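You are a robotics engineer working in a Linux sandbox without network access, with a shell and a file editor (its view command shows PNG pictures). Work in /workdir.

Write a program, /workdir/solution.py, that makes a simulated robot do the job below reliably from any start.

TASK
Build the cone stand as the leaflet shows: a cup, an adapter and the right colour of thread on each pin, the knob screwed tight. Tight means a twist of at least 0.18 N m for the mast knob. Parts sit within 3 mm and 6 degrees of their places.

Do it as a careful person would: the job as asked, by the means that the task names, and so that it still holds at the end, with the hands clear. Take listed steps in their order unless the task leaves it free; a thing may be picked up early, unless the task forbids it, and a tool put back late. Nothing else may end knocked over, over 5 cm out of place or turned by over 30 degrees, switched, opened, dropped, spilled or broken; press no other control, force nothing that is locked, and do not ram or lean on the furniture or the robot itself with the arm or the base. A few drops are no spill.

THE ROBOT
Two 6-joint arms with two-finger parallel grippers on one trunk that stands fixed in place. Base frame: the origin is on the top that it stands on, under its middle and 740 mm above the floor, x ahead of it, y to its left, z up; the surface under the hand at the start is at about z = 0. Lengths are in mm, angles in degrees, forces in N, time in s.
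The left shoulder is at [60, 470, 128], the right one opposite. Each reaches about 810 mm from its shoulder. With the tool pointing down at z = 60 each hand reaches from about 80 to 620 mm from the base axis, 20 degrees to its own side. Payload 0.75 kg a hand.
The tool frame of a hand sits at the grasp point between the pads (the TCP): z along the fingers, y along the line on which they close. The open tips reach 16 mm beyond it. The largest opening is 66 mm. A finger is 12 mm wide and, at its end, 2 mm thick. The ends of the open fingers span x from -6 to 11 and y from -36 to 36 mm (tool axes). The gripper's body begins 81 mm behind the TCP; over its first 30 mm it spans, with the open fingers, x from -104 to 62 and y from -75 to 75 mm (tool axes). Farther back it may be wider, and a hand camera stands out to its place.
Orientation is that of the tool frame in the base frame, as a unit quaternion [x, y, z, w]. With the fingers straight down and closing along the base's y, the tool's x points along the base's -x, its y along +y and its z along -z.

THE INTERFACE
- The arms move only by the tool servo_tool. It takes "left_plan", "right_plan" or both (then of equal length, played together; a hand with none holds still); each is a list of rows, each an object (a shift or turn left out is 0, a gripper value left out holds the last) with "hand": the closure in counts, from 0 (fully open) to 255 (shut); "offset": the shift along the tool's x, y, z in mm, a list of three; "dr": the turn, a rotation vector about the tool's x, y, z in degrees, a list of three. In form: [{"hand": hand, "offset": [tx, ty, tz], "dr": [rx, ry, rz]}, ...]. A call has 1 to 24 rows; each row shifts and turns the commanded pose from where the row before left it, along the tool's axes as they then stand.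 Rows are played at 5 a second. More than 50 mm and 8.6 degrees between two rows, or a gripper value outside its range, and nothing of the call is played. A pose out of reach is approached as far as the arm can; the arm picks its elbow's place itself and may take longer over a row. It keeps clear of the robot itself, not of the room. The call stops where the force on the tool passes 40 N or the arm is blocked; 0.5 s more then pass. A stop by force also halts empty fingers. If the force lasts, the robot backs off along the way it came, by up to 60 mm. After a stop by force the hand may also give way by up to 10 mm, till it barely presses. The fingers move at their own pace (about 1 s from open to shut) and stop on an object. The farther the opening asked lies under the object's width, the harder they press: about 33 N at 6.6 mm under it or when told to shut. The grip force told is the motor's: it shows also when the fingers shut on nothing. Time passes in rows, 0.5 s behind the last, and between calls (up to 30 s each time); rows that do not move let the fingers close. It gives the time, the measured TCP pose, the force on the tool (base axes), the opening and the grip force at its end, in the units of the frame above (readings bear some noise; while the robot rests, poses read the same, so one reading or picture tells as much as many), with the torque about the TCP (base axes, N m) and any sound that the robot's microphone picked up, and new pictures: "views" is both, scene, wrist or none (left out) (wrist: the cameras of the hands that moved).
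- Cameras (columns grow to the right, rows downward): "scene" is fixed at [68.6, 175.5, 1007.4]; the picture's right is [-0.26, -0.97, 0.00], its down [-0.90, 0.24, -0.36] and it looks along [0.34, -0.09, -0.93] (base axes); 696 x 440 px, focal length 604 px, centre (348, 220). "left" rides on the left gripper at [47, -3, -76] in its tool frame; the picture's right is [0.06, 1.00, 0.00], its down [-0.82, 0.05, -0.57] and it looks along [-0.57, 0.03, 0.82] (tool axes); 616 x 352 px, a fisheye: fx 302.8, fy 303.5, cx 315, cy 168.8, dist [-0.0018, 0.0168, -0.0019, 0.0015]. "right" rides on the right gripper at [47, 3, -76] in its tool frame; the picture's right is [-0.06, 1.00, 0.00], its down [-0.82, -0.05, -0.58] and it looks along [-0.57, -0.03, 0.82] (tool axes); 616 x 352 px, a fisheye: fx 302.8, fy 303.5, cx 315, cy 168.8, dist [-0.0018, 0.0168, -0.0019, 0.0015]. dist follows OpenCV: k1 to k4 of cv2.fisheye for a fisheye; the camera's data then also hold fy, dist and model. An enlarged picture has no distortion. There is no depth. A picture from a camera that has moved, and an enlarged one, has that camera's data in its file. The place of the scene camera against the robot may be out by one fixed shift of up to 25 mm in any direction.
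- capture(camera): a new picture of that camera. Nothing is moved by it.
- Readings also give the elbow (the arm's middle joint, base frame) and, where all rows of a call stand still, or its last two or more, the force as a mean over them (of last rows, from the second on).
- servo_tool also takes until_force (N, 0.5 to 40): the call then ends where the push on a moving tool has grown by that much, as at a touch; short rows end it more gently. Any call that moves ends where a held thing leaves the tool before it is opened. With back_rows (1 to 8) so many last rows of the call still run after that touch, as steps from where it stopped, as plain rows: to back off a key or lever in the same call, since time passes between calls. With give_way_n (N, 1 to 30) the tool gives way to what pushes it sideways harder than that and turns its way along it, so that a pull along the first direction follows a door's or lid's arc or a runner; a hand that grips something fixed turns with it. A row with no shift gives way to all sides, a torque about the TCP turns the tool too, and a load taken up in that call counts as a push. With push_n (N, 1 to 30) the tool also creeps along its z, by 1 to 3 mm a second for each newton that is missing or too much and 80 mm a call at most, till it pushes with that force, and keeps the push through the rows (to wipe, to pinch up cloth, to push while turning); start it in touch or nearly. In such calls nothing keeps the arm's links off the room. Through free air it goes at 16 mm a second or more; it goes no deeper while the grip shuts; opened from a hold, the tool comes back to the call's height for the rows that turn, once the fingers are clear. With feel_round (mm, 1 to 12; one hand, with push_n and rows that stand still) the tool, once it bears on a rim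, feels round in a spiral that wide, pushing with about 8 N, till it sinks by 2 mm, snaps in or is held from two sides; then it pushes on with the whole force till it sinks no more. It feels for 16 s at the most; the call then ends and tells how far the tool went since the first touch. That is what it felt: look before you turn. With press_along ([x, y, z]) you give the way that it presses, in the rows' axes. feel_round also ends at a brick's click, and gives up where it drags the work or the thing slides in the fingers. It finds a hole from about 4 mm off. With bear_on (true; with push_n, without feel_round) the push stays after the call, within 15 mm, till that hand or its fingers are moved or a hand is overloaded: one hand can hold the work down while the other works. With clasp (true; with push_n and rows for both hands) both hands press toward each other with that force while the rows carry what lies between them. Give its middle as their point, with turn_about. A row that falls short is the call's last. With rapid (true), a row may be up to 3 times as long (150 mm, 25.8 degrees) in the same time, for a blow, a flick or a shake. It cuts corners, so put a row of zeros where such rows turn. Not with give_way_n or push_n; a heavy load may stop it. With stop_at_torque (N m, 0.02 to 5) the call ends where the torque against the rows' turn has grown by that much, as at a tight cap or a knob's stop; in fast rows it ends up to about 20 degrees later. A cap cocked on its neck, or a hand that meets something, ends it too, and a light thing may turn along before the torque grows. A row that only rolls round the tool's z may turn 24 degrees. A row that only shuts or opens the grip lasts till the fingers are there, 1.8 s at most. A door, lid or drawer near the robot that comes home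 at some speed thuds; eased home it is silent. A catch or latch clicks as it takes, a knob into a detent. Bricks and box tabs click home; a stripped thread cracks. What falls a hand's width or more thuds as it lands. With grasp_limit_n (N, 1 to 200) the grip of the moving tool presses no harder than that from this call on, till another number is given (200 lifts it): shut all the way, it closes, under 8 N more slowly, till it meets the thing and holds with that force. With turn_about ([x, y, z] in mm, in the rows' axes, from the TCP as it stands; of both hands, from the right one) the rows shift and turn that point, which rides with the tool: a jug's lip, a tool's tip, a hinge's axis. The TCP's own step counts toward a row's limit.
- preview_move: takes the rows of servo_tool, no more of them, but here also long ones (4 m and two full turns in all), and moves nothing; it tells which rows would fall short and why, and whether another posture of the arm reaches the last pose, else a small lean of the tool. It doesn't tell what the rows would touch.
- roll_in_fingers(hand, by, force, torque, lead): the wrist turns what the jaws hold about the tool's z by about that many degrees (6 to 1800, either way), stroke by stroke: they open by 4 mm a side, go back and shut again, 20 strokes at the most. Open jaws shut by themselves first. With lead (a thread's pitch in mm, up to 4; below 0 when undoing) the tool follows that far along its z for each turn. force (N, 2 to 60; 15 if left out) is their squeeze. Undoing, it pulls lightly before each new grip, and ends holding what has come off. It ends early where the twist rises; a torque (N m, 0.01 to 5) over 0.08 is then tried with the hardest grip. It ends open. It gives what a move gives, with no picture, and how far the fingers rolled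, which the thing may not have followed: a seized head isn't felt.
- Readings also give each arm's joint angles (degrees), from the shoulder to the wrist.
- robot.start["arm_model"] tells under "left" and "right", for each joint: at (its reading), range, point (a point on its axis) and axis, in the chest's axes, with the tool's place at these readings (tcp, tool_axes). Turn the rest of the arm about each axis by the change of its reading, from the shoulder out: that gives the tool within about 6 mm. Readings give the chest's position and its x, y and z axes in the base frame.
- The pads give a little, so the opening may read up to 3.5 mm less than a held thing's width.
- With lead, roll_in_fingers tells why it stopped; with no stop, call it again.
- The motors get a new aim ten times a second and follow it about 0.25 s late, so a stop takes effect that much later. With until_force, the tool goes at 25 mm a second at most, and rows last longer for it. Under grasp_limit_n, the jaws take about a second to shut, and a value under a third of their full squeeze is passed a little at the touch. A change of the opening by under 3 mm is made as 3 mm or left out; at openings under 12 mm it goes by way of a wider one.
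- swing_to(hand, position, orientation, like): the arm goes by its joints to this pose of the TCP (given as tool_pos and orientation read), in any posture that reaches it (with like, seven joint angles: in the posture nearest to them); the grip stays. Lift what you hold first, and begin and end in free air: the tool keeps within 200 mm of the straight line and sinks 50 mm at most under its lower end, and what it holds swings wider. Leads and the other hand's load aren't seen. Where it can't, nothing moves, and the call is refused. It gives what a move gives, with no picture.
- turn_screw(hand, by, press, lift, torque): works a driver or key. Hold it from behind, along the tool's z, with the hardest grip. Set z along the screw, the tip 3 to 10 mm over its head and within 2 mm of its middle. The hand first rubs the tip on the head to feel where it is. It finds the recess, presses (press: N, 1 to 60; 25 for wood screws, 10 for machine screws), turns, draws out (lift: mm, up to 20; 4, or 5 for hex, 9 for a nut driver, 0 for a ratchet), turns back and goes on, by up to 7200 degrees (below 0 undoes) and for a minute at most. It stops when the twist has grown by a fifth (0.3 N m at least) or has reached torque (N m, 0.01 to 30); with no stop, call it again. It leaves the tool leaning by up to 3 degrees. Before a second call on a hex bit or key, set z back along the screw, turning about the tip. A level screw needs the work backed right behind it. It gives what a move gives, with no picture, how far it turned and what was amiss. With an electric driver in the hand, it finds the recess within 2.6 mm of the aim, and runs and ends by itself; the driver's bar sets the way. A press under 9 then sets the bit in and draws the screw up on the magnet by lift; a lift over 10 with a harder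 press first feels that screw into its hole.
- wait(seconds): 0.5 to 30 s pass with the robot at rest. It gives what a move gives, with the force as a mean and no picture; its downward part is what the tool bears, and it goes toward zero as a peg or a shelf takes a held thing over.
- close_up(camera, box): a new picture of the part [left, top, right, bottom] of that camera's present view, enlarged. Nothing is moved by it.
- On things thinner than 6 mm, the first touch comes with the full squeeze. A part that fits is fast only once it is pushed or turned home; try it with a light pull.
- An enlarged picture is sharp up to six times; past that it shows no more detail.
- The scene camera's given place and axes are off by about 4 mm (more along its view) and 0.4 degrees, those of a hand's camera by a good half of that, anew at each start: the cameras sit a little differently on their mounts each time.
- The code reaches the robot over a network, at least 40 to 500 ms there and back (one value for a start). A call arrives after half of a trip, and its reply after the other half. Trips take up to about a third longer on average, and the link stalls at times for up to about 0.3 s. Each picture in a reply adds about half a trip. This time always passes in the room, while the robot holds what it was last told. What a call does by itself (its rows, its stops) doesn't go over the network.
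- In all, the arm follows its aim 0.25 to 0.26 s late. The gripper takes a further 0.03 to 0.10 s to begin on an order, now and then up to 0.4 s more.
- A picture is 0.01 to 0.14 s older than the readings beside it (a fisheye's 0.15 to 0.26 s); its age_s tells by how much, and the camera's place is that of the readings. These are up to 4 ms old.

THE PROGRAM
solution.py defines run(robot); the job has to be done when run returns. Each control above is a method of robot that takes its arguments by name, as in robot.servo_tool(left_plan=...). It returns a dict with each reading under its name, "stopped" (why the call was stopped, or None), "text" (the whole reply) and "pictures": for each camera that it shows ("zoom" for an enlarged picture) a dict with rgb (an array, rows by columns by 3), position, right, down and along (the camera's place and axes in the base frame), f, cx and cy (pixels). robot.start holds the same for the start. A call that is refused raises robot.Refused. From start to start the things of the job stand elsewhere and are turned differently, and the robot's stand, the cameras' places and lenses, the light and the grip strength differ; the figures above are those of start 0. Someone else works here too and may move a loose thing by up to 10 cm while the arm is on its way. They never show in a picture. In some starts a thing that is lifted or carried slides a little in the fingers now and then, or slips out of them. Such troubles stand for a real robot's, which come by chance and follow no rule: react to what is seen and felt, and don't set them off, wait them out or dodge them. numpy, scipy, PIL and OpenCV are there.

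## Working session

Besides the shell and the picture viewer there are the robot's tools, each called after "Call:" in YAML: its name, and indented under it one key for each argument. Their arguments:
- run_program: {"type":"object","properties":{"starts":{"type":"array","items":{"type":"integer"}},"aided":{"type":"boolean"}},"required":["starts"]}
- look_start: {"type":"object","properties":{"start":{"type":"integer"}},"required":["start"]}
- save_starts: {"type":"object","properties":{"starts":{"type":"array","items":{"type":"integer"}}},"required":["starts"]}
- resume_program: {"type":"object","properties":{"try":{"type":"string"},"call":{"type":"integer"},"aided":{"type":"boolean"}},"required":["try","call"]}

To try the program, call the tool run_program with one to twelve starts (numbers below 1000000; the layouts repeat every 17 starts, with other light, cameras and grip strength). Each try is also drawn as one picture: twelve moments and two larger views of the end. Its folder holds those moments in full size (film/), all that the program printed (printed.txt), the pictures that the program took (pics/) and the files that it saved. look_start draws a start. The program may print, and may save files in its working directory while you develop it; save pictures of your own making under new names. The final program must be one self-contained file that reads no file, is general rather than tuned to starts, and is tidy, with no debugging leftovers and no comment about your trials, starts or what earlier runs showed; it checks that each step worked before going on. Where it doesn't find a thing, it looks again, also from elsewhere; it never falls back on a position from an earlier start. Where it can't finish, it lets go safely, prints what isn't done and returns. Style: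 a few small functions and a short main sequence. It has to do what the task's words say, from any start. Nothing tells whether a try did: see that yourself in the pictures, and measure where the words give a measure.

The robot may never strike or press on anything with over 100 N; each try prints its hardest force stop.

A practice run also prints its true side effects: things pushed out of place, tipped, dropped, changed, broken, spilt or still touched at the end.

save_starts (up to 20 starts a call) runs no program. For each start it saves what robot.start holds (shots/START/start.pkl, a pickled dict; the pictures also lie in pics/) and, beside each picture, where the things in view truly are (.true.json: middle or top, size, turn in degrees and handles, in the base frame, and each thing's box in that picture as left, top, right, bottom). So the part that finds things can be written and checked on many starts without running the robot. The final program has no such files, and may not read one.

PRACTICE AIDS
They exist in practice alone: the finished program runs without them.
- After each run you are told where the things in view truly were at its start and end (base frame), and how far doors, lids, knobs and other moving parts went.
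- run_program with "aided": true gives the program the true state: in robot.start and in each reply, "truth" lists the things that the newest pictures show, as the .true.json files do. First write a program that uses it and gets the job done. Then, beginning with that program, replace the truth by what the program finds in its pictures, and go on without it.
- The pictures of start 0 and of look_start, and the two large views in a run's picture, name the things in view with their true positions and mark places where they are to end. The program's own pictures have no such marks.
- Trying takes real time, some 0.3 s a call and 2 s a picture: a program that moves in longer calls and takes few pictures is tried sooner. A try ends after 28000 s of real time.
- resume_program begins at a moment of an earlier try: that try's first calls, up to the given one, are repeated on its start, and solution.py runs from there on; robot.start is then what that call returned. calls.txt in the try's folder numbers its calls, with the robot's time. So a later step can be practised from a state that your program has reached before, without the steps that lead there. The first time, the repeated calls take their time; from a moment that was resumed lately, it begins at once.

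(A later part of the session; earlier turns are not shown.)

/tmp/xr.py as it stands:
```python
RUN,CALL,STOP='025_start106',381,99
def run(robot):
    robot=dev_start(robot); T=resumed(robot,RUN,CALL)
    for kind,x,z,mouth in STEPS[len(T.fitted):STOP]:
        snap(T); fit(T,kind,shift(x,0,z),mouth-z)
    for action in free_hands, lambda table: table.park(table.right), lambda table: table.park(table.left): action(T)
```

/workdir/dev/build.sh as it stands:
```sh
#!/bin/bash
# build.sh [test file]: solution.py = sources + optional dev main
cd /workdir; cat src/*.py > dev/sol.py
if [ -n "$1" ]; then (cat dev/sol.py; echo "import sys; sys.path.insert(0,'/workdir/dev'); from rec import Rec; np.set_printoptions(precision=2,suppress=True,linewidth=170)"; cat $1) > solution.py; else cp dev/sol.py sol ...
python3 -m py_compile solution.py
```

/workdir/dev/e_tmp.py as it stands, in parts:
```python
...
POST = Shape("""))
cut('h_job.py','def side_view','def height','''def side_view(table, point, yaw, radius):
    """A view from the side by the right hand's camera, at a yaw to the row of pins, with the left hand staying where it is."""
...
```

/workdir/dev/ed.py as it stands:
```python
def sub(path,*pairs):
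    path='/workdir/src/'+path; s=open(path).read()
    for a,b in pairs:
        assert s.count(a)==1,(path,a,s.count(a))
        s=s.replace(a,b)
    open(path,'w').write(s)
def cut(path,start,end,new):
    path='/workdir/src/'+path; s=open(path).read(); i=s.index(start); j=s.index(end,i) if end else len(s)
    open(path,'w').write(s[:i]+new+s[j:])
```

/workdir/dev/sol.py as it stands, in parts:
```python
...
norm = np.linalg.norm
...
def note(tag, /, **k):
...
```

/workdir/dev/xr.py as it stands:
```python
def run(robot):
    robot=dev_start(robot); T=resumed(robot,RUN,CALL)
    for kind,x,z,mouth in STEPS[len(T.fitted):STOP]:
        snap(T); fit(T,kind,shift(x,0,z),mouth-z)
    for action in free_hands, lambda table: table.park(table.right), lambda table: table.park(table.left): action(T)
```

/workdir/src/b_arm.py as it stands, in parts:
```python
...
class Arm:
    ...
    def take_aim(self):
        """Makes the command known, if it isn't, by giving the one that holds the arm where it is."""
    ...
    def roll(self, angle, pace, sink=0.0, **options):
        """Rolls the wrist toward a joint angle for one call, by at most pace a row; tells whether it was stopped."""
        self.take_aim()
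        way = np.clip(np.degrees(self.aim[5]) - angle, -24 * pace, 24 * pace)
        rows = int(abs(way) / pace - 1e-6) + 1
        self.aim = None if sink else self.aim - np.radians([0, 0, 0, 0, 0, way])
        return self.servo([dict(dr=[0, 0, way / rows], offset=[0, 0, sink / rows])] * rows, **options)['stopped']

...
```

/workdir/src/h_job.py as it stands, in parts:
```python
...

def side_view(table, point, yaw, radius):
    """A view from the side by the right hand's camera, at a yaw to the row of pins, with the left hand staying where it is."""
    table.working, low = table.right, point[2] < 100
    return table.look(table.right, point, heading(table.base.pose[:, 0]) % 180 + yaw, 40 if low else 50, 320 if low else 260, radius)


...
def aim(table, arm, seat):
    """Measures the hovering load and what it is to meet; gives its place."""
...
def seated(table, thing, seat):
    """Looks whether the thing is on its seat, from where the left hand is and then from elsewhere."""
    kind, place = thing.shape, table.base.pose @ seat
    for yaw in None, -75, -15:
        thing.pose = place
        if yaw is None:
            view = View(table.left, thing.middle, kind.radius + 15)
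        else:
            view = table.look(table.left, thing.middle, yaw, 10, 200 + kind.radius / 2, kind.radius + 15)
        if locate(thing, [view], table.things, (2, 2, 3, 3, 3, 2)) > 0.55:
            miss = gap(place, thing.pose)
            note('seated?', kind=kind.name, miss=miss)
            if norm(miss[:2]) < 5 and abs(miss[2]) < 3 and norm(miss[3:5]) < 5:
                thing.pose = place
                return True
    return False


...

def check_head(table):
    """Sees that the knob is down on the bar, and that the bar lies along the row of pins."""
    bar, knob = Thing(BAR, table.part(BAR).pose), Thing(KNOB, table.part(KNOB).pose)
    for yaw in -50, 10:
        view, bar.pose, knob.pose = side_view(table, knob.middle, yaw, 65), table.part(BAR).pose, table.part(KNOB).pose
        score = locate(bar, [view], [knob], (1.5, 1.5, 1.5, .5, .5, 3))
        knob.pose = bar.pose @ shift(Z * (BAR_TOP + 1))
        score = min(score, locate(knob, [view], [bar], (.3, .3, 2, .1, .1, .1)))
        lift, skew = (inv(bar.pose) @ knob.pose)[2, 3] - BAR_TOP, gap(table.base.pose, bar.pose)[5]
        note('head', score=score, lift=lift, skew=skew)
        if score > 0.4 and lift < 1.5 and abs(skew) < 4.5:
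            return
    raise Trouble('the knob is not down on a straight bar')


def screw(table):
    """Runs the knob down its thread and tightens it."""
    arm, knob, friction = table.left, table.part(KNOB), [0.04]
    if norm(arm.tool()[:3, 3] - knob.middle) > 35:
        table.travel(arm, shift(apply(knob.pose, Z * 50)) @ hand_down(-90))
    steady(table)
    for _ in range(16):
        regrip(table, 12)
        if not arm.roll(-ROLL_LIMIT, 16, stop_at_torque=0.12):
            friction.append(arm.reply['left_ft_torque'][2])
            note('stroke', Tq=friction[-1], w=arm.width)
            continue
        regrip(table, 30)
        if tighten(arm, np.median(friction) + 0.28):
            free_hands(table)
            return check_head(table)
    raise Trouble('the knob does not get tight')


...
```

Call:
resume_program:
  try: "025_start106"
  call: 381

```text
start 106: the program ran to its end; ended at 1270 s after 262 calls; force stops 0; side effects: none; picture: runs/026_start106/film.png
truly, at the start (base frame, mm): cone stand base middle [377.0, 150.0, 42.0], turned -90.0 degrees; spool cup middle [487.0, 355.0, 14.0], turned 90.0 degrees; cone adapter middle [322.0, 360.0, 26.0], turned 90.0 degrees; red embroidery cone middle [436.0, -228.0, 17.0], turned 16.0 degrees; spool cup middle [405.0, 355.0, 14.0], turned 90.0 degrees; cone adapter middle [254.0, 360.0, 26.0], turned 90.0 degrees; yellow embroidery cone middle [480.0, -60.0, 41.0], turned 161.0 degrees; spool cup middle [487.0, 435.0, 14.0], turned 90.0 degrees; cone adapter middle [322.0, 430.0, 26.0], turned 90.0 degrees; green embroidery cone middle [363.0, -142.0, 41.0], turned 20.0 degrees; spool cup middle [405.0, 435.0, 14.0], turned 90.0 degrees; cone adapter middle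 [260.0, 443.0, 26.0], turned -134.0 degrees; blue embroidery cone middle [367.0, -55.0, 41.0], turned 90.0 degrees; square mast middle [267.0, 146.0, 24.0], turned 128.0 degrees; thread guide bar middle [487.0, 150.0, 23.0], turned -90.0 degrees; mast knob middle [213.0, -100.0, 16.0], turned 87.0 degrees
truly, at the end (base frame, mm): cone stand base middle [377.0, 150.0, 42.0], turned -90.0 degrees; spool cup middle [378.0, 202.0, 27.0], turned -1.0 degrees; cone adapter middle [378.0, 264.0, 42.0], turned 125.0 degrees; red embroidery cone middle [378.0, 263.0, 57.0], turned 6.0 degrees; spool cup middle [378.0, 264.0, 27.0], turned 29.0 degrees; cone adapter middle [378.0, 202.0, 42.0], turned 62.0 degrees; yellow embroidery cone middle [378.0, 201.0, 57.0], turned -154.0 degrees; spool cup middle [377.0, 98.0, 27.0], turned -30.0 degrees; cone adapter middle [377.0, 98.0, 42.0], turned 45.0 degrees; green embroidery cone middle [378.0, 96.0, 57.0], turned 15.0 degrees; spool cup middle [377.0, 36.0, 27.0], turned -45.0 degrees; cone adapter middle [377.0, 36.0, 42.0], turned -102.0 degrees; blue embroidery cone middle [377.0, 36.0, 57.0], turned 96.0 degrees; square mast middle [377.0, 150.0, 115.0], turned -2.0 degrees; thread guide bar middle [377.0, 150.0, 195.0], turned -92.0 degrees; mast knob middle [377.0, 150.0, 208.0], turned -26.0 degrees
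```

```bash
cd /workdir/dev; cut -c1-150 ../runs/026_start106/log.txt | grep -v "slow\|stroke" | head -90; grep "slow\|stroke" ../runs/026_start106/log.txt | cut -d' ' -f2,3 | tr '\n' ' '
```

```text
0 calibrated side=left errors=[ 0.06 -0.04  0.36 -0.26 -0.   -0.01 -0.05 -0.11  0.38  2.01  1.56 -0.91 -3.1   1.51  3.   -0.12 -0.07 -0.  ] base=[366.
0 calibrated side=right errors=[-14.52  -1.31   2.64  -0.36  -0.34   0.02   0.14   0.12   0.49  -2.22   0.77   0.56   0.8    2.75   2.54   0.12   0.09
381 snap fitted=12
381 plan kind=mast side=left cost=10.67 grasp=[ -6.93   0.    56.     0.   120.     0.  ] start=[257.38 240.37  23.44  69.27  69.23 -70.42] end=[366.6
384   fit sight mast score=0.91 tries=2 moved=[-0.21 -4.43  0.46  0.66  0.64  0.09]
388 shut miss=[-0.28 -0.4   0.09  0.18  0.06 -0.15] width=11.20 force=26.50
392   fit gauge mast score=0.69 tries=10 moved=[ 0.34  0.2  -3.42 -0.21  2.13  0.13]
395   fit witness None score=0.82 tries=2 moved=[ 0.    0.81  0.63  0.   -0.01 -0.06]
395   fit witness None score=0.82 tries=2 moved=[-0.37  0.93  0.03 -0.01 -0.    0.42]
395   fit witness mast score=0.81 tries=4 moved=[ 3.37 -0.82 -1.91 -0.64 -1.48 -0.02]
405 trimmed at=[ 0.32 -0.72 34.6 ] steps=[ 0.01 -0.01]
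406 dipped at=[-0.7   0.4  -4.78] force=[ 2.  -0.7 -1.3]
407 lowered level=16 at=[-0.18 -0.05 15.95] force=[-0.2  1.1 -1.5]
408 lowered level=-1 at=[ 0.38 -0.18  0.11] force=[-2.2  1.6  0.8]
412   fit seated mast score=0.87 tries=2 moved=[-5.46  1.23  0.93  0.26  2.24 -0.  ]
412 seated? kind=mast miss=[-5.46  1.23  0.93  0.26  2.24 -0.  ]
416   fit seated mast score=0.81 tries=2 moved=[-1.96 -0.49  0.86 -0.74  0.15 -0.49]
416 seated? kind=mast miss=[-1.96 -0.49  0.86 -0.74  0.15 -0.49]
416 snap fitted=13
416 plan kind=bar side=left cost=4.80 grasp=[ -0.    0.   12.5   0.  180.    0. ] start=[476.33 143.82  17.91  -0.65   1.43 -90.47] end=[366.6  144.94
419   fit sight bar score=0.94 tries=2 moved=[ 0.22  0.01  0.65 -0.31 -0.07 -0.16]
424 shut miss=[-0.36 -0.09  1.4   0.11  0.1   0.14] width=21.20 force=26.10
427   fit gauge bar score=0.81 tries=2 moved=[ 0.01  0.03  0.26 -0.1  -0.16 -0.07]
432   fit witness mast score=0.86 tries=2 moved=[-0.2   0.7   0.07  0.03  0.02  0.19]
432   fit witness mast score=0.75 tries=10 moved=[ 0.05  0.58  0.41 -0.   -0.   -1.8 ]
432   fit witness bar score=0.85 tries=2 moved=[ 0.25  1.12  0.7  -0.04 -0.39 -0.11]
439 trimmed at=[-0.55 -0.65 10.22] steps=[-0.02 -0.08]
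440 dipped at=[0.63 0.59 0.02] force=[-1.9  1.9  2.8]
442   fit gauge bar score=0.82 tries=2 moved=[-1.52  0.39 -0.15 -0.13 -0.01 -0.32]
447   fit witness mast score=0.72 tries=10 moved=[-0.42  0.31  0.32 -0.   -0.   -1.63]
447   fit witness mast score=0.82 tries=2 moved=[0.06 0.94 0.31 0.04 0.03 0.06]
447   fit witness bar score=0.94 tries=2 moved=[-0.03  0.56  0.31 -0.12 -0.08 -0.17]
454 trimmed at=[-0.46  0.02  9.26] steps=[0.09 0.02]
455 dipped at=[ 0.58  1.14 -6.44] force=[-0.3  1.  -0.4]
456 lowered level=-1 at=[1.78 0.77 0.22] force=[ 0.9 -1.7  3.9]
460   fit seated bar score=0.89 tries=2 moved=[ 0.62 -0.48  0.51  0.38  0.15  0.02]
460 seated? kind=bar miss=[ 0.62 -0.48  0.51  0.38  0.15  0.02]
460 snap fitted=14
460 plan kind=knob side=right cost=7.19 grasp=[ -0.   0.  20.   0. 180.   0.] start=[ 198.87 -103.4     6.86   -0.04    1.05    0.83] end=[170.   0.  
463   fit sight knob score=0.86 tries=2 moved=[ 0.3  -0.62  0.72  0.25 -0.46 -0.03]
467 shut miss=[-1.19 -0.58 -0.73  0.04  0.28  0.29] width=24.80 force=17.00
470   fit gauge knob score=0.80 tries=2 moved=[ 0.9   0.12 -0.45 -0.03 -0.68 -0.01]
476   fit sight knob score=0.80 tries=10 moved=[ 1.07 -1.35 -0.48  0.12 -0.72 -0.16]
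476 plan kind=knob side=left cost=4.28 grasp=[ -0.   0.  20.   0. 180.   0.] start=[171.97  -1.95  -0.4    0.01  -0.76 -15.05] end=[366.6  144.94 200.
481   fit sight knob score=0.80 tries=10 moved=[ 1.07  0.81  0.09 -0.3   0.18 -0.14]
486 shut miss=[ 0.93 -0.88  0.76 -0.02 -0.18  0.05] width=24.80 force=18.40
490   fit gauge knob score=0.76 tries=10 moved=[-0.06  0.05 -0.03 -0.02 -0.43  0.  ]
495   fit witness mast score=0.65 tries=10 moved=[ 0.01 -0.43  0.08  0.   -0.03 -1.31]
495   fit witness mast score=0.84 tries=2 moved=[0.2  1.21 0.1  0.02 0.02 0.35]
495   fit witness knob score=0.56 tries=10 moved=[-0.29 -0.1   1.16  0.69 -1.12  0.  ]
512 trimmed at=[-0.59 -0.45 11.91] steps=[ 0.02 -0.05]
513 dipped at=[ 0.38  1.1  -2.7 ] force=[-1.9  0.7  0.7]
579   [servo_tool stopped: stopped in row 13 (left hand): the torque grew by the amount asked; the commanded pose is now the measured one]
606   [servo_tool stopped: stopped in row 3 (left hand): the torque grew by the amount asked; the commanded pose is now the measured one]
636   fit check_head bar score=0.92 tries=2 moved=[ 0.01  0.95  0.09  0.16  0.21 -1.31]
636   fit check_head knob score=0.65 tries=10 moved=[ 0.02  0.   -1.07 -0.01  0.01  0.  ]
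636 head score=0.65 lift=-0.07 skew=-1.31
stroke Tq=0.09 stroke Tq=0.08 stroke Tq=0.07 stroke Tq=0.05 stroke Tq=0.08 stroke Tq=0.06 slow Tq=0.16 slow Tq=0.18 slow Tq=0.19 slow Tq=0.19 slow Tq=0.17 slow Tq=0.18 slow Tq=0.21 slow Tq=0.25 slow Tq=0.21 slow Tq=0.24 slow Tq=0.24 slow Tq=0.27 slow Tq=0.24 slow Tq=0.26 slow Tq=0.23 slow Tq=0.26 slow Tq=0.07 slow Tq=0.27 slow Tq=0.28 slow Tq=0.30 slow Tq=0.30 slow Tq=0.32 slow Tq=0.26 slow Tq=0.34 slow Tq=0.28 slow Tq=0.32 slow Tq=0.34 slow Tq=0.37 
```

```bash
cd /workdir/dev; python3 - <<'E'
from ed import *
sub('h_job.py',("norm(miss[:2]) < 5 and","norm(miss[:2]) < 8 and"))
E
(echo "RUN,CALL,STOP='026_start106',460,99"; cat xr.py; cat <<'E'
def tighten(arm, twist):
    for i in range(16):
        arm.take_aim()
        arm.roll(np.degrees(arm.aim[5]) - 3, 1.5)
        r=arm.robot.capture(camera='right')
        tr={x['name'].split()[-1]:(x.get('yaw'),x.get('tilt'),x['centre'][2]) for x in r.get('truth',[]) if x['name'] in('square mast','thread guide bar','mast knob')}
        note('slow', Tq=arm.reply['left_ft_torque'][2], q=arm.reply['left_joint angles'][6], w=arm.width, F=arm.reply['left_finger_force'], f=arm.reply['left_contact_force'], tr=tr)
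        if arm.reply['left_ft_torque'][2] > twist+.08:
            return True
    return False
E
) > /tmp/x.py; ./build.sh /tmp/x.py
```

```text
(no output)
```

Call:
resume_program:
  try: "026_start106"
  call: 460
  aided: true

```text
start 106: the program ran to its end; ended at 1304 s after 228 calls; force stops 0; side effects: none; picture: runs/027_start106/film.png
truly, at the start (base frame, mm): cone stand base middle [377.0, 150.0, 42.0], turned -90.0 degrees; spool cup middle [487.0, 355.0, 14.0], turned 90.0 degrees; cone adapter middle [322.0, 360.0, 26.0], turned 90.0 degrees; red embroidery cone middle [436.0, -228.0, 17.0], turned 16.0 degrees; spool cup middle [405.0, 355.0, 14.0], turned 90.0 degrees; cone adapter middle [254.0, 360.0, 26.0], turned 90.0 degrees; yellow embroidery cone middle [480.0, -60.0, 41.0], turned 161.0 degrees; spool cup middle [487.0, 435.0, 14.0], turned 90.0 degrees; cone adapter middle [322.0, 430.0, 26.0], turned 90.0 degrees; green embroidery cone middle [363.0, -142.0, 41.0], turned 20.0 degrees; spool cup middle [405.0, 435.0, 14.0], turned 90.0 degrees; cone adapter middle [260.0, 443.0, 26.0], turned -134.0 degrees; blue embroidery cone middle [367.0, -55.0, 41.0], turned 90.0 degrees; square mast middle [267.0, 146.0, 24.0], turned 128.0 degrees; thread guide bar middle [487.0, 150.0, 23.0], turned -90.0 degrees; mast knob middle [213.0, -100.0, 16.0], turned 87.0 degrees
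truly, at the end (base frame, mm): cone stand base middle [377.0, 150.0, 42.0], turned -90.0 degrees; spool cup middle [378.0, 202.0, 27.0], turned -1.0 degrees; red embroidery cone middle [378.0, 263.0, 57.0], turned 6.0 degrees; spool cup middle [378.0, 264.0, 27.0], turned 29.0 degrees; yellow embroidery cone middle [378.0, 201.0, 57.0], turned -154.0 degrees; spool cup middle [377.0, 98.0, 27.0], turned -31.0 degrees; cone adapter middle [377.0, 98.0, 42.0], turned 44.0 degrees; green embroidery cone middle [378.0, 96.0, 57.0], turned 15.0 degrees; spool cup middle [377.0, 36.0, 27.0], turned -45.0 degrees; blue embroidery cone middle [377.0, 36.0, 57.0], turned 96.0 degrees; square mast middle [377.0, 150.0, 115.0], turned -2.0 degrees; thread guide bar middle [377.0, 150.0, 195.0], turned -92.0 degrees; mast knob middle [377.0, 150.0, 208.0], turned -28.0 degrees; red napkin middle [287.0, 572.0, 22.0], its own corners [[207.0, 659.0, 4.0], [227.0, 491.0, 21.0], [373.0, 495.0, 6.0], [367.0, 652.0, 4.0]], 40% lying open; napkin tray middle [377.0, 575.0, 20.0], turned -90.0 degrees; blue napkin middle [464.0, 575.0, 20.0], its own corners [[387.0, 641.0, 4.0], [379.0, 494.0, 6.0], [542.0, 491.0, 4.0], [545.0, 659.0, 22.0]], 41% lying open
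```

```bash
cd /workdir/dev; grep "slow\|stroke\|stopped\|head\|TROUB\|dipped" ../runs/027_start106/log.txt | cut -c1-190 | head -70
```

```text
502 dipped at=[0.88 0.73 0.3 ] force=[-1.6  2.2  1.9]
516 dipped at=[ 1.01  1.21 -2.56] force=[-1.1  1.6 -1.5]
536 stroke Tq=0.07 w=25.20
548 stroke Tq=0.08 w=25.20
555 stroke Tq=0.05 w=25.60
560 stroke Tq=0.03 w=25.20
568 stroke Tq=0.04 w=25.60
580 stroke Tq=0.03 w=25.60
590   [servo_tool stopped: stopped in row 12 (left hand): the torque grew by the amount asked; the commanded pose is now the measured one]
598 slow Tq=0.11 q=158.80 w=25.20 F=25.30 f=[ 1.2 -0.9 -0.3] tr={'mast': (-3.0, 0, 115.0), 'bar': (-92.0, 0, 196.0), 'knob': (56.0, 0, 208.0)}
600 slow Tq=0.19 q=155.50 w=25.20 F=25.80 f=[ 0.7 -1.5 -0.1] tr={'mast': (-3.0, 0, 115.0), 'bar': (-92.0, 0, 196.0), 'knob': (53.0, 0, 208.0)}
602 slow Tq=0.23 q=153.00 w=25.20 F=25.70 f=[ 0.4 -1.2  0.1] tr={'mast': (-3.0, 0, 115.0), 'bar': (-92.0, 0, 195.0), 'knob': (51.0, 0, 208.0)}
604 slow Tq=0.20 q=149.80 w=25.20 F=26.10 f=[ 1.6 -0.3 -0.5] tr={'mast': (-3.0, 0, 115.0), 'bar': (-92.0, 0, 195.0), 'knob': (47.0, 0, 208.0)}
606 slow Tq=0.22 q=146.70 w=25.20 F=26.30 f=[ 1.  -0.2  0.2] tr={'mast': (-3.0, 0, 115.0), 'bar': (-92.0, 0, 195.0), 'knob': (44.0, 0, 208.0)}
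608 slow Tq=0.21 q=144.10 w=25.20 F=26.30 f=[-0.4  0.8  0.7] tr={'mast': (-3.0, 0, 115.0), 'bar': (-92.0, 0, 195.0), 'knob': (42.0, 0, 208.0)}
610 slow Tq=0.19 q=140.90 w=25.20 F=25.90 f=[-1.7  1.4 -0.6] tr={'mast': (-3.0, 0, 115.0), 'bar': (-92.0, 0, 195.0), 'knob': (39.0, 0, 208.0)}
612 slow Tq=0.26 q=137.90 w=25.20 F=26.20 f=[ 1.4 -1.5  0.6] tr={'mast': (-3.0, 0, 115.0), 'bar': (-93.0, 0, 195.0), 'knob': (36.0, 0, 208.0)}
614 slow Tq=0.22 q=134.70 w=25.20 F=25.70 f=[-0.7  0.6  1. ] tr={'mast': (-3.0, 0, 115.0), 'bar': (-93.0, 0, 195.0), 'knob': (32.0, 0, 208.0)}
616 slow Tq=0.25 q=131.70 w=25.20 F=26.50 f=[ 0.9 -0.7  0.6] tr={'mast': (-3.0, 0, 115.0), 'bar': (-93.0, 0, 195.0), 'knob': (29.0, 0, 208.0)}
618 slow Tq=0.23 q=129.00 w=25.20 F=26.20 f=[ 0.3 -0.3  0.1] tr={'mast': (-3.0, 0, 115.0), 'bar': (-93.0, 0, 195.0), 'knob': (27.0, 0, 208.0)}
620 slow Tq=0.27 q=125.80 w=25.20 F=26.00 f=[ 0.1 -0.4 -0.4] tr={'mast': (-3.0, 0, 115.0), 'bar': (-93.0, 0, 195.0), 'knob': (24.0, 0, 208.0)}
622 slow Tq=0.29 q=122.90 w=25.20 F=25.80 f=[ 0.6 -2.4 -1. ] tr={'mast': (-4.0, 0, 115.0), 'bar': (-93.0, 0, 195.0), 'knob': (21.0, 0, 208.0)}
624 slow Tq=0.28 q=119.80 w=25.20 F=25.90 f=[ 1.5 -1.8 -0.2] tr={'mast': (-4.0, 0, 115.0), 'bar': (-93.0, 0, 195.0), 'knob': (18.0, 0, 208.0)}
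626 slow Tq=0.24 q=117.10 w=25.20 F=25.80 f=[ 0.5 -0.1  0.3] tr={'mast': (-4.0, 0, 115.0), 'bar': (-93.0, 0, 195.0), 'knob': (15.0, 0, 208.0)}
628 slow Tq=0.26 q=113.90 w=25.20 F=26.10 f=[-0.3  0.6  0.8] tr={'mast': (-4.0, 0, 115.0), 'bar': (-93.0, 0, 195.0), 'knob': (12.0, 0, 208.0)}
632   [servo_tool stopped: stopped in row 3 (left hand): the torque grew by the amount asked; the commanded pose is now the measured one]
640 slow Tq=0.22 q=159.10 w=24.50 F=26.20 f=[1.2 0.  0.3] tr={'mast': (-3.0, 0, 115.0), 'bar': (-93.0, 0, 195.0), 'knob': (11.0, 0, 208.0)}
642 slow Tq=0.32 q=156.50 w=24.50 F=26.60 f=[ 1.6 -0.7  0.2] tr={'mast': (-4.0, 0, 115.0), 'bar': (-93.0, 0, 195.0), 'knob': (8.0, 0, 208.0)}
644 slow Tq=0.33 q=153.20 w=24.50 F=25.70 f=[ 1.4 -1.7  0.2] tr={'mast': (-4.0, 0, 115.0), 'bar': (-93.0, 0, 195.0), 'knob': (5.0, 0, 208.0)}
646 slow Tq=0.34 q=150.50 w=24.50 F=25.90 f=[ 1.5 -2.   1.1] tr={'mast': (-4.0, 0, 115.0), 'bar': (-93.0, 0, 195.0), 'knob': (2.0, 0, 208.0)}
648 slow Tq=0.31 q=147.60 w=24.50 F=25.60 f=[ 1.9 -1.3  0.6] tr={'mast': (-4.0, 0, 115.0), 'bar': (-93.0, 0, 195.0), 'knob': (-1.0, 0, 208.0)}
650 slow Tq=0.34 q=144.40 w=24.50 F=25.90 f=[ 1.2 -1.5 -0.2] tr={'mast': (-4.0, 0, 115.0), 'bar': (-93.0, 0, 195.0), 'knob': (-4.0, 0, 208.0)}
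652 slow Tq=0.35 q=141.50 w=24.50 F=25.90 f=[ 0.8 -1.5  1.8] tr={'mast': (-4.0, 0, 115.0), 'bar': (-93.0, 0, 195.0), 'knob': (-7.0, 0, 208.0)}
654 slow Tq=0.39 q=138.40 w=24.50 F=25.80 f=[ 0.7 -1.   0.7] tr={'mast': (-4.0, 0, 115.0), 'bar': (-94.0, 0, 195.0), 'knob': (-10.0, 0, 208.0)}
656 slow Tq=0.38 q=135.70 w=24.50 F=26.10 f=[ 0.8 -1.8  0.7] tr={'mast': (-4.0, 0, 115.0), 'bar': (-94.0, 0, 195.0), 'knob': (-12.0, 0, 208.0)}
658 slow Tq=0.33 q=132.70 w=24.50 F=26.00 f=[ 0.9 -1.2  2.2] tr={'mast': (-4.0, 0, 115.0), 'bar': (-94.0, 0, 195.0), 'knob': (-15.0, 0, 208.0)}
660 slow Tq=0.39 q=129.60 w=24.50 F=25.50 f=[ 0.6 -1.1  1.5] tr={'mast': (-4.0, 0, 115.0), 'bar': (-94.0, 0, 195.0), 'knob': (-18.0, 0, 208.0)}
662 slow Tq=0.37 q=126.60 w=24.50 F=25.70 f=[ 1.1 -0.7  1.1] tr={'mast': (-4.0, 0, 115.0), 'bar': (-94.0, 0, 195.0), 'knob': (-22.0, 0, 208.0)}
664 slow Tq=0.39 q=123.70 w=24.50 F=25.60 f=[-0.7 -0.8 -0.1] tr={'mast': (-4.0, 0, 115.0), 'bar': (-94.0, 0, 195.0), 'knob': (-24.0, 0, 208.0)}
666 slow Tq=0.39 q=120.60 w=24.50 F=25.80 f=[ 1.4 -1.3  0.6] tr={'mast': (-4.0, 0, 115.0), 'bar': (-94.0, 0, 195.0), 'knob': (-27.0, 0, 208.0)}
668 slow Tq=0.41 q=117.60 w=24.50 F=25.70 f=[ 1.4 -0.3 -0.2] tr={'mast': (-4.0, 0, 115.0), 'bar': (-94.0, 0, 195.0), 'knob': (-30.0, 0, 208.0)}
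681   fit check_head bar score=0.92 tries=2 moved=[ 0.39  0.88  0.06  0.14  0.34 -1.6 ]
681   fit check_head knob score=0.72 tries=10 moved=[-0.    0.03 -1.19 -0.01  0.01  0.  ]
681 head score=0.72 lift=-0.19 skew=-1.60
```

```bash
cd /workdir/dev; cat > e_tmp.py <<'E'
from ed import *
cut('h_job.py','def tighten','def check_head','''def tighten(arm, friction):
    """Turns on in small steps till the knob is well tight, and gives the twist that it got."""
    twists = []
    while len(twists) < 4 or len(twists) < 36 and np.mean(twists[-4:]) < 1.5 * TIGHT:
        arm.take_aim()
        arm.roll(np.degrees(arm.aim[5]) - 4, 2)
        twists.append(arm.reply['left_ft_torque'][2] - friction)
    note('tightened', twists=twists, friction=friction, heard=arm.reply.get('heard'))
    return np.mean(twists[-4:])


''')
sub('h_job.py',("if tighten(arm, np.median(friction) + 0.28):","if tighten(arm, np.median(friction)) > 1.15 * TIGHT:"),
("def side_view(","TIGHT = 0.18  # N m\n\n\ndef side_view("))
E
python3 e_tmp.py; ./build.sh; awk '$1>110 && $1<200' ../runs/025_start113/log.txt | cut -c1-140 | grep -v trimmed | head -50
```

```text
114   fit seated cup score=0.91 tries=2 moved=[ 0.31  0.64  0.27 -0.11 -0.28 -0.  ]
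114 seated? kind=cup miss=[ 0.31  0.64  0.27 -0.11 -0.28 -0.  ]
114 snap fitted=3
114 plan kind=cup side=left cost=9.15 grasp=[ -0.   0.  18.   0. 180.   0.] start=[493.91 452.21   9.83   1.47   0.5  -90.  ] end=[396.99  5
117   fit sight cup score=0.90 tries=2 moved=[ 1.51  1.06 -1.27 -0.87  0.42  0.  ]
122 shut miss=[ 0.31  0.78  1.1   0.12  0.03 -0.21] width=50.50 force=8.00
125   fit gauge cup score=0.81 tries=2 moved=[ 0.25  0.2   0.18  0.33 -0.08 -0.01]
126   fit aim base score=0.92 tries=2 moved=[-0.    0.27  0.   -0.   -0.   -0.01]
132 dipped at=[ 0.47 -0.42  0.95] force=[-3.1  3.4 -0.1]
134   fit gauge cup score=0.82 tries=2 moved=[-0.01  0.01  0.    0.15 -0.01 -0.  ]
135   fit aim base score=0.92 tries=2 moved=[ 0.11 -0.29  0.   -0.    0.    0.02]
139 dipped at=[-1.05 -0.3  -1.07] force=[-2.9  2.5 -0.3]
141   fit gauge cup score=0.82 tries=2 moved=[-0.   -0.    0.01  0.02 -0.    0.  ]
142   fit aim base score=0.92 tries=2 moved=[ 0.   -0.08  0.   -0.   -0.   -0.02]
147 dipped at=[-0.57 -0.06  1.64] force=[-2.3  3.6 -0.6]
149   fit gauge cup score=0.82 tries=2 moved=[ 0.   -0.   -0.01 -0.    0.    0.  ]
150   fit aim base score=0.94 tries=2 moved=[-0.05  0.1   0.   -0.   -0.    0.02]
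155 dipped at=[-1.96 -0.36 -0.29] force=[-0.1  1.   0.3]
157   fit gauge cup score=0.82 tries=2 moved=[ 0.    0.   -0.01 -0.02 -0.   -0.  ]
158   fit aim base score=0.93 tries=2 moved=[ 0.04 -0.22  0.   -0.   -0.   -0.02]
162 dipped at=[ 1.29 -0.2   2.97] force=[-1.9  2.8 -0.7]
164   fit gauge cup score=0.81 tries=2 moved=[-0.   -0.    0.    0.02  0.02 -0.  ]
165   fit aim base score=0.92 tries=2 moved=[ 0.03  0.3   0.   -0.   -0.   -0.03]
169 dipped at=[ 0.35 -0.34 -0.06] force=[-0.5  0.8 -0.9]
170 TROUBLE what=the cup does not go home
175   fit gauge cup score=0.81 tries=2 moved=[-0.07  0.02  0.17 -0.08 -0.26 -0.  ]
181   fit sight cup score=0.90 tries=2 moved=[ 0.1  -0.24 -0.2   0.    0.26  0.  ]
182 plan kind=cup side=left cost=10.39 grasp=[ -0.   0.  18.   0. 180.   0.] start=[495.86 452.2    8.56   0.29   0.1  -89.87] end=[397.06  
185   fit sight cup score=0.90 tries=2 moved=[-0.2   0.18 -0.06 -0.03 -0.   -0.  ]
191 shut miss=[ 0.42 -0.44  1.33 -0.04  0.1   0.  ] width=50.20 force=11.20
194   fit gauge cup score=0.79 tries=10 moved=[ 0.44  0.24  0.16  0.01 -0.02  0.01]
195   fit aim base score=0.92 tries=2 moved=[-0.03  0.15  0.   -0.   -0.   -0.01]
```

```bash
cd /workdir; ls; ls runs | tail -20; wc -l src/*.py solution.py; df -h /workdir | tail -1
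```

```text
__pycache__
dev
pics
runs
shots
solution.py
src
start0
019_start0
020_start0
021_start0
022_start0
023_start0
024_start0
025_start102
025_start103
025_start104
025_start105
025_start106
025_start107
025_start108
025_start109
025_start110
025_start111
025_start112
025_start113
026_start106
027_start106
    70 src/a_geom.py
   248 src/b_arm.py
    97 src/c_shapes.py
   103 src/d_parts.py
   169 src/e_vision.py
   218 src/f_cell.py
   161 src/g_work.py
   238 src/h_job.py
    49 src/z_dev.py
  1353 solution.py
  2706 total
/dev/vda        252G  4.8G   77G   6% /
```

```bash
cd /workdir; cat src/h_job.py
```

```text
# ---------------------------------------------------------------- the job

TIGHT = 0.18  # N m


def side_view(table, point, yaw, radius):
    """A view from the side by the right hand's camera, at a yaw to the row of pins, with the left hand staying where it is."""
    table.working, low = table.right, point[2] < 100
    return table.look(table.right, point, heading(table.base.pose[:, 0]) % 180 + yaw, 40 if low else 50, 320 if low else 260, radius)


def witness(table, load):
    """Measures the left hand's load against the socket or the mast's head, from two sides."""
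    if load.shape is MAST:
        mate, mouth = Thing(SOCKET, table.base.pose), apply(table.base.pose, Z * SOCKET_TOP)
        views = [View(table.left, mouth + 20 * Z, 45), side_view(table, mouth + 20 * Z, -42, 45)]
    else:
        mate, mouth = table.part(MAST), apply(table.part(MAST).pose, Z * STUD_TOP)
        yaws = sorted((-50, 10), key=lambda yaw: abs(yaw + 90 - heading(table.right.tool()[:, 2])))
        views = [side_view(table, mouth, yaw, min(load.shape.radius, 50) + 15) for yaw in yaws]
    things = [thing for thing in table.things if thing is not mate] + table.left.body()[:2]
    for view in views:
        seen = Thing(mate.shape, mate.pose)
        if locate(seen, [view], things + [load], (2, 2, .7, .1, .1, 2), shift(mouth)) < 0.4:
            raise Trouble('the socket or the mast is not where it was')
        view.fix = shift(mouth - apply(seen.pose @ inv(mate.pose), mouth))
    if locate(load, views, things + [mate], (1.5, 1.5, 1.5, 1.5, 1.5, 0.5), shift(load.pose[:3, 3])) > 0.4:
        table.left.held = inv(table.left.tool()) @ load.pose


def aim(table, arm, seat):
    """Measures the hovering load and what it is to meet; gives its place."""
    base, before = table.base, table.base.pose
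    if not gauge(arm):
        raise Trouble(f'the {arm.load.shape.name} is not in the fingers as it should be')
    if arm.load.shape in (MAST, BAR, KNOB):
        witness(table, arm.load)
    elif locate(base, [View(arm, (before @ seat)[:3, 3], 250)], table.things + [arm.load], (1, 1, .01, .01, .01, .3)) < 0.45:
        base.pose = before
        raise Trouble('the base is not where it was')
    return base.pose @ seat


def height(arm, place):
    """How high the load is over its place."""
    return (inv(place) @ arm.tool() @ arm.held)[2, 3]


def enter(arm, place, mouth):
    """Lines the load up with the mouth, which it meets at that height over its place, and tells whether it went in."""
    arm.settle(holding(arm, place, mouth + HOVER - 3), 1.0)
    arm.slide(holding(arm, place, mouth + 4), pace=6)
    arm.trim(arm.held[:3, 3], apply(place, Z * mouth), arm.load.shape.play)
    note('trimmed', at=(inv(place) @ arm.tool() @ arm.held)[:3, 3], steps=np.degrees(arm.steps_to(arm.held[:3, 3], apply(place, Z * mouth))[3:5]))
    arm.dip(arm.held[:3, 3], apply(place, Z * (mouth - 5)))
    note('dipped', at=(inv(place) @ arm.tool() @ arm.held)[:3, 3] - Z * mouth, force=arm.reply[arm.side + '_contact_force'])
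    return height(arm, place) < mouth - 1.2


def lower(arm, place, mouth):
    """Lowers the load to its place and tells whether it got there."""
    for level in sorted({max(mouth - 14, -1), -1}, reverse=True):
        for extra in 0, 2:
            if not extra or height(arm, place) > level + 3.5:
                arm.slide(holding(arm, place, level - extra), pace=10, free=False)
                note('lowered', level=level, at=(inv(place) @ arm.tool() @ arm.held)[:3, 3], force=arm.reply[arm.side + '_contact_force'])
        if height(arm, place) > level + 4:
            return False
    return True


def insert(table, kind, seat, mouth):
    """Fetches a part and puts it on its pin, socket, spigot or stud, as far as it goes without turning."""
    arm = table.left
    seat = inv(table.base.pose) @ fetch(table, kind, table.base.pose @ seat, mouth + HOVER)
    table.travel(arm, holding(arm, table.base.pose @ seat, mouth + HOVER))
    for _ in range(6):
        place = aim(table, arm, seat)
        if enter(arm, place, mouth) and (kind is KNOB or lower(arm, place, mouth)):
            return
        arm.slide(holding(arm, place, mouth + HOVER), pace=12, free=False)
    raise Trouble(f'the {kind.name} does not go home')


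def seated(table, thing, seat):
    """Looks whether the thing is on its seat, from where the left hand is and then from elsewhere."""
    kind, place = thing.shape, table.base.pose @ seat
    for yaw in None, -75, -15:
        thing.pose = place
        if yaw is None:
            view = View(table.left, thing.middle, kind.radius + 15)
        else:
            view = table.look(table.left, thing.middle, yaw, 10, 200 + kind.radius / 2, kind.radius + 15)
        if locate(thing, [view], table.things, (2, 2, 3, 3, 3, 2)) > 0.55:
            miss = gap(place, thing.pose)
            note('seated?', kind=kind.name, miss=miss)
            if norm(miss[:2]) < 8 and abs(miss[2]) < 3 and norm(miss[3:5]) < 5:
                thing.pose = place
                return True
    return False


def recover(table, kind, seat):
    """Frees the hands and looks for what has gone astray, which may have dropped onto its seat."""
    free_hands(table)
    while table.astray:
        thing = table.astray.pop()
        point = thing.middle
        table.forget(thing)
        if thing.shape is kind and norm((point - (table.base.pose @ seat)[:3, 3])[:2]) < 30 and seated(table, thing, seat):
            table.fitted.append(thing)
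        else:
            table.search(thing.shape, point)


def put_on(table, kind, seat, mouth):
    """Puts a part on its seat and sees that it is there."""
    insert(table, kind, seat, mouth)
    if kind is KNOB:
        table.left.roll(-ROLL_LIMIT, 8, sink=3)
        table.fitted.append(Thing(KNOB, table.base.pose @ seat))
        table.left.load = None
        return
    table.astray.append(table.left.load)
    if not seated(table, release(table.left), seat):
        raise Trouble(f'the {kind.name} is not on its seat')
    table.fitted.append(table.astray.pop())


def regrip(table, force):
    """Lets go of the knob, winds the wrist back and takes hold again."""
    arm, knob = table.left, table.part(KNOB)
    arm.open(KNOB.width + 10)
    arm.roll(ROLL_LIMIT, 23)
    arm.settle(shift(apply(knob.pose, Z * 24)) @ hand_down(heading(-arm.tool()[:, 0])), 1.0)
    arm.shut(force)
    if not -6 < arm.width - KNOB.width < 4:
        table.astray.append(knob)
        raise Trouble('the knob has come off')


def steady(table):
    """Sets the right hand's fingers round the bar's end, so that the knob cannot drag the bar askew."""
    arm, bar = table.right, table.part(BAR).pose
    fork = bar @ turn(Z, -1.5 + 180 * (bar[1, 0] > 0)) @ shift(112, 0, BAR_TOP / 2) @ hand_down(180, 70)
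    table.working = arm
    table.travel(arm, backed_off(arm, fork))
    arm.slide(fork @ shift(-3 * Z), pace=12)
    arm.settle(fork, 1.0)
    arm.open(BAR.width + 4)


def tighten(arm, friction):
    """Turns on in small steps till the knob is well tight, and gives the twist that it got."""
    twists = []
    while len(twists) < 4 or len(twists) < 36 and np.mean(twists[-4:]) < 1.5 * TIGHT:
        arm.take_aim()
        arm.roll(np.degrees(arm.aim[5]) - 4, 2)
        twists.append(arm.reply['left_ft_torque'][2] - friction)
    note('tightened', twists=twists, friction=friction, heard=arm.reply.get('heard'))
    return np.mean(twists[-4:])


def check_head(table):
    """Sees that the knob is down on the bar, and that the bar lies along the row of pins."""
    bar, knob = Thing(BAR, table.part(BAR).pose), Thing(KNOB, table.part(KNOB).pose)
    for yaw in -50, 10:
        view, bar.pose, knob.pose = side_view(table, knob.middle, yaw, 65), table.part(BAR).pose, table.part(KNOB).pose
        score = locate(bar, [view], [knob], (1.5, 1.5, 1.5, .5, .5, 3))
        knob.pose = bar.pose @ shift(Z * (BAR_TOP + 1))
        score = min(score, locate(knob, [view], [bar], (.3, .3, 2, .1, .1, .1)))
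        lift, skew = (inv(bar.pose) @ knob.pose)[2, 3] - BAR_TOP, gap(table.base.pose, bar.pose)[5]
        note('head', score=score, lift=lift, skew=skew)
        if score > 0.4 and lift < 1.5 and abs(skew) < 4.5:
            return
    raise Trouble('the knob is not down on a straight bar')


def screw(table):
    """Runs the knob down its thread and tightens it."""
    arm, knob, friction = table.left, table.part(KNOB), [0.04]
    if norm(arm.tool()[:3, 3] - knob.middle) > 35:
        table.travel(arm, shift(apply(knob.pose, Z * 50)) @ hand_down(-90))
    steady(table)
    for _ in range(16):
        regrip(table, 12)
        if not arm.roll(-ROLL_LIMIT, 16, stop_at_torque=0.12):
            friction.append(arm.reply['left_ft_torque'][2])
            note('stroke', Tq=friction[-1], w=arm.width)
            continue
        regrip(table, 30)
        if tighten(arm, np.median(friction)) > 1.15 * TIGHT:
            free_hands(table)
            return check_head(table)
    raise Trouble('the knob does not get tight')


def fit(table, kind, seat, mouth):
    """Does one step of the leaflet, and tries again where something goes wrong."""
    count = len(table.fitted)
    for attempt in range(8):
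        try:
            if attempt:
                recover(table, kind, seat)
            if len(table.fitted) == count:
                put_on(table, kind, seat, mouth)
            return screw(table) if kind is KNOB else None
        except (Trouble, table.left.robot.Refused) as trouble:
            note('TROUBLE', what=str(trouble))
            reason = trouble
    raise Trouble(reason)


# The leaflet's steps: the part, its seat's x and height on the base, and the height at which it meets its pin, socket or stud.
STEPS = ([(CUP, x, PLATE_TOP, PIN_TOP) for x in PINS]
         + [(ADAPTER, x, PLATE_TOP + CUP_FLOOR, PIN_TOP) for x in PINS]
         + [(cone, x, PLATE_TOP + CUP_FLOOR, PIN_TOP) for cone, x in zip(CONES, PINS)]
         + [(MAST, 0, PLATE_TOP, SOCKET_TOP), (BAR, 0, PLATE_TOP + SHOULDER, PLATE_TOP + SHOULDER + 6.75),
            (KNOB, 0, PLATE_TOP + SHOULDER + BAR_TOP, PLATE_TOP + STUD_TOP)])


def run(robot):
    robot = dev_start(robot)
    table, steps = Table(robot), list(STEPS)
    try:
        table.survey()
        while steps:
            kind, x, z, mouth = steps[0]
            snap(table)
            fit(table, kind, shift(x, 0, z), mouth - z)
            steps.pop(0)
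    except (Trouble, robot.Refused) as trouble:
        print(f'Gave up, as {trouble}. Not done:', ', '.join(step[0].name for step in steps))
    for action in free_hands, lambda table: table.park(table.right), lambda table: table.park(table.left):
        with contextlib.suppress(Trouble, robot.Refused):
            action(table)
```

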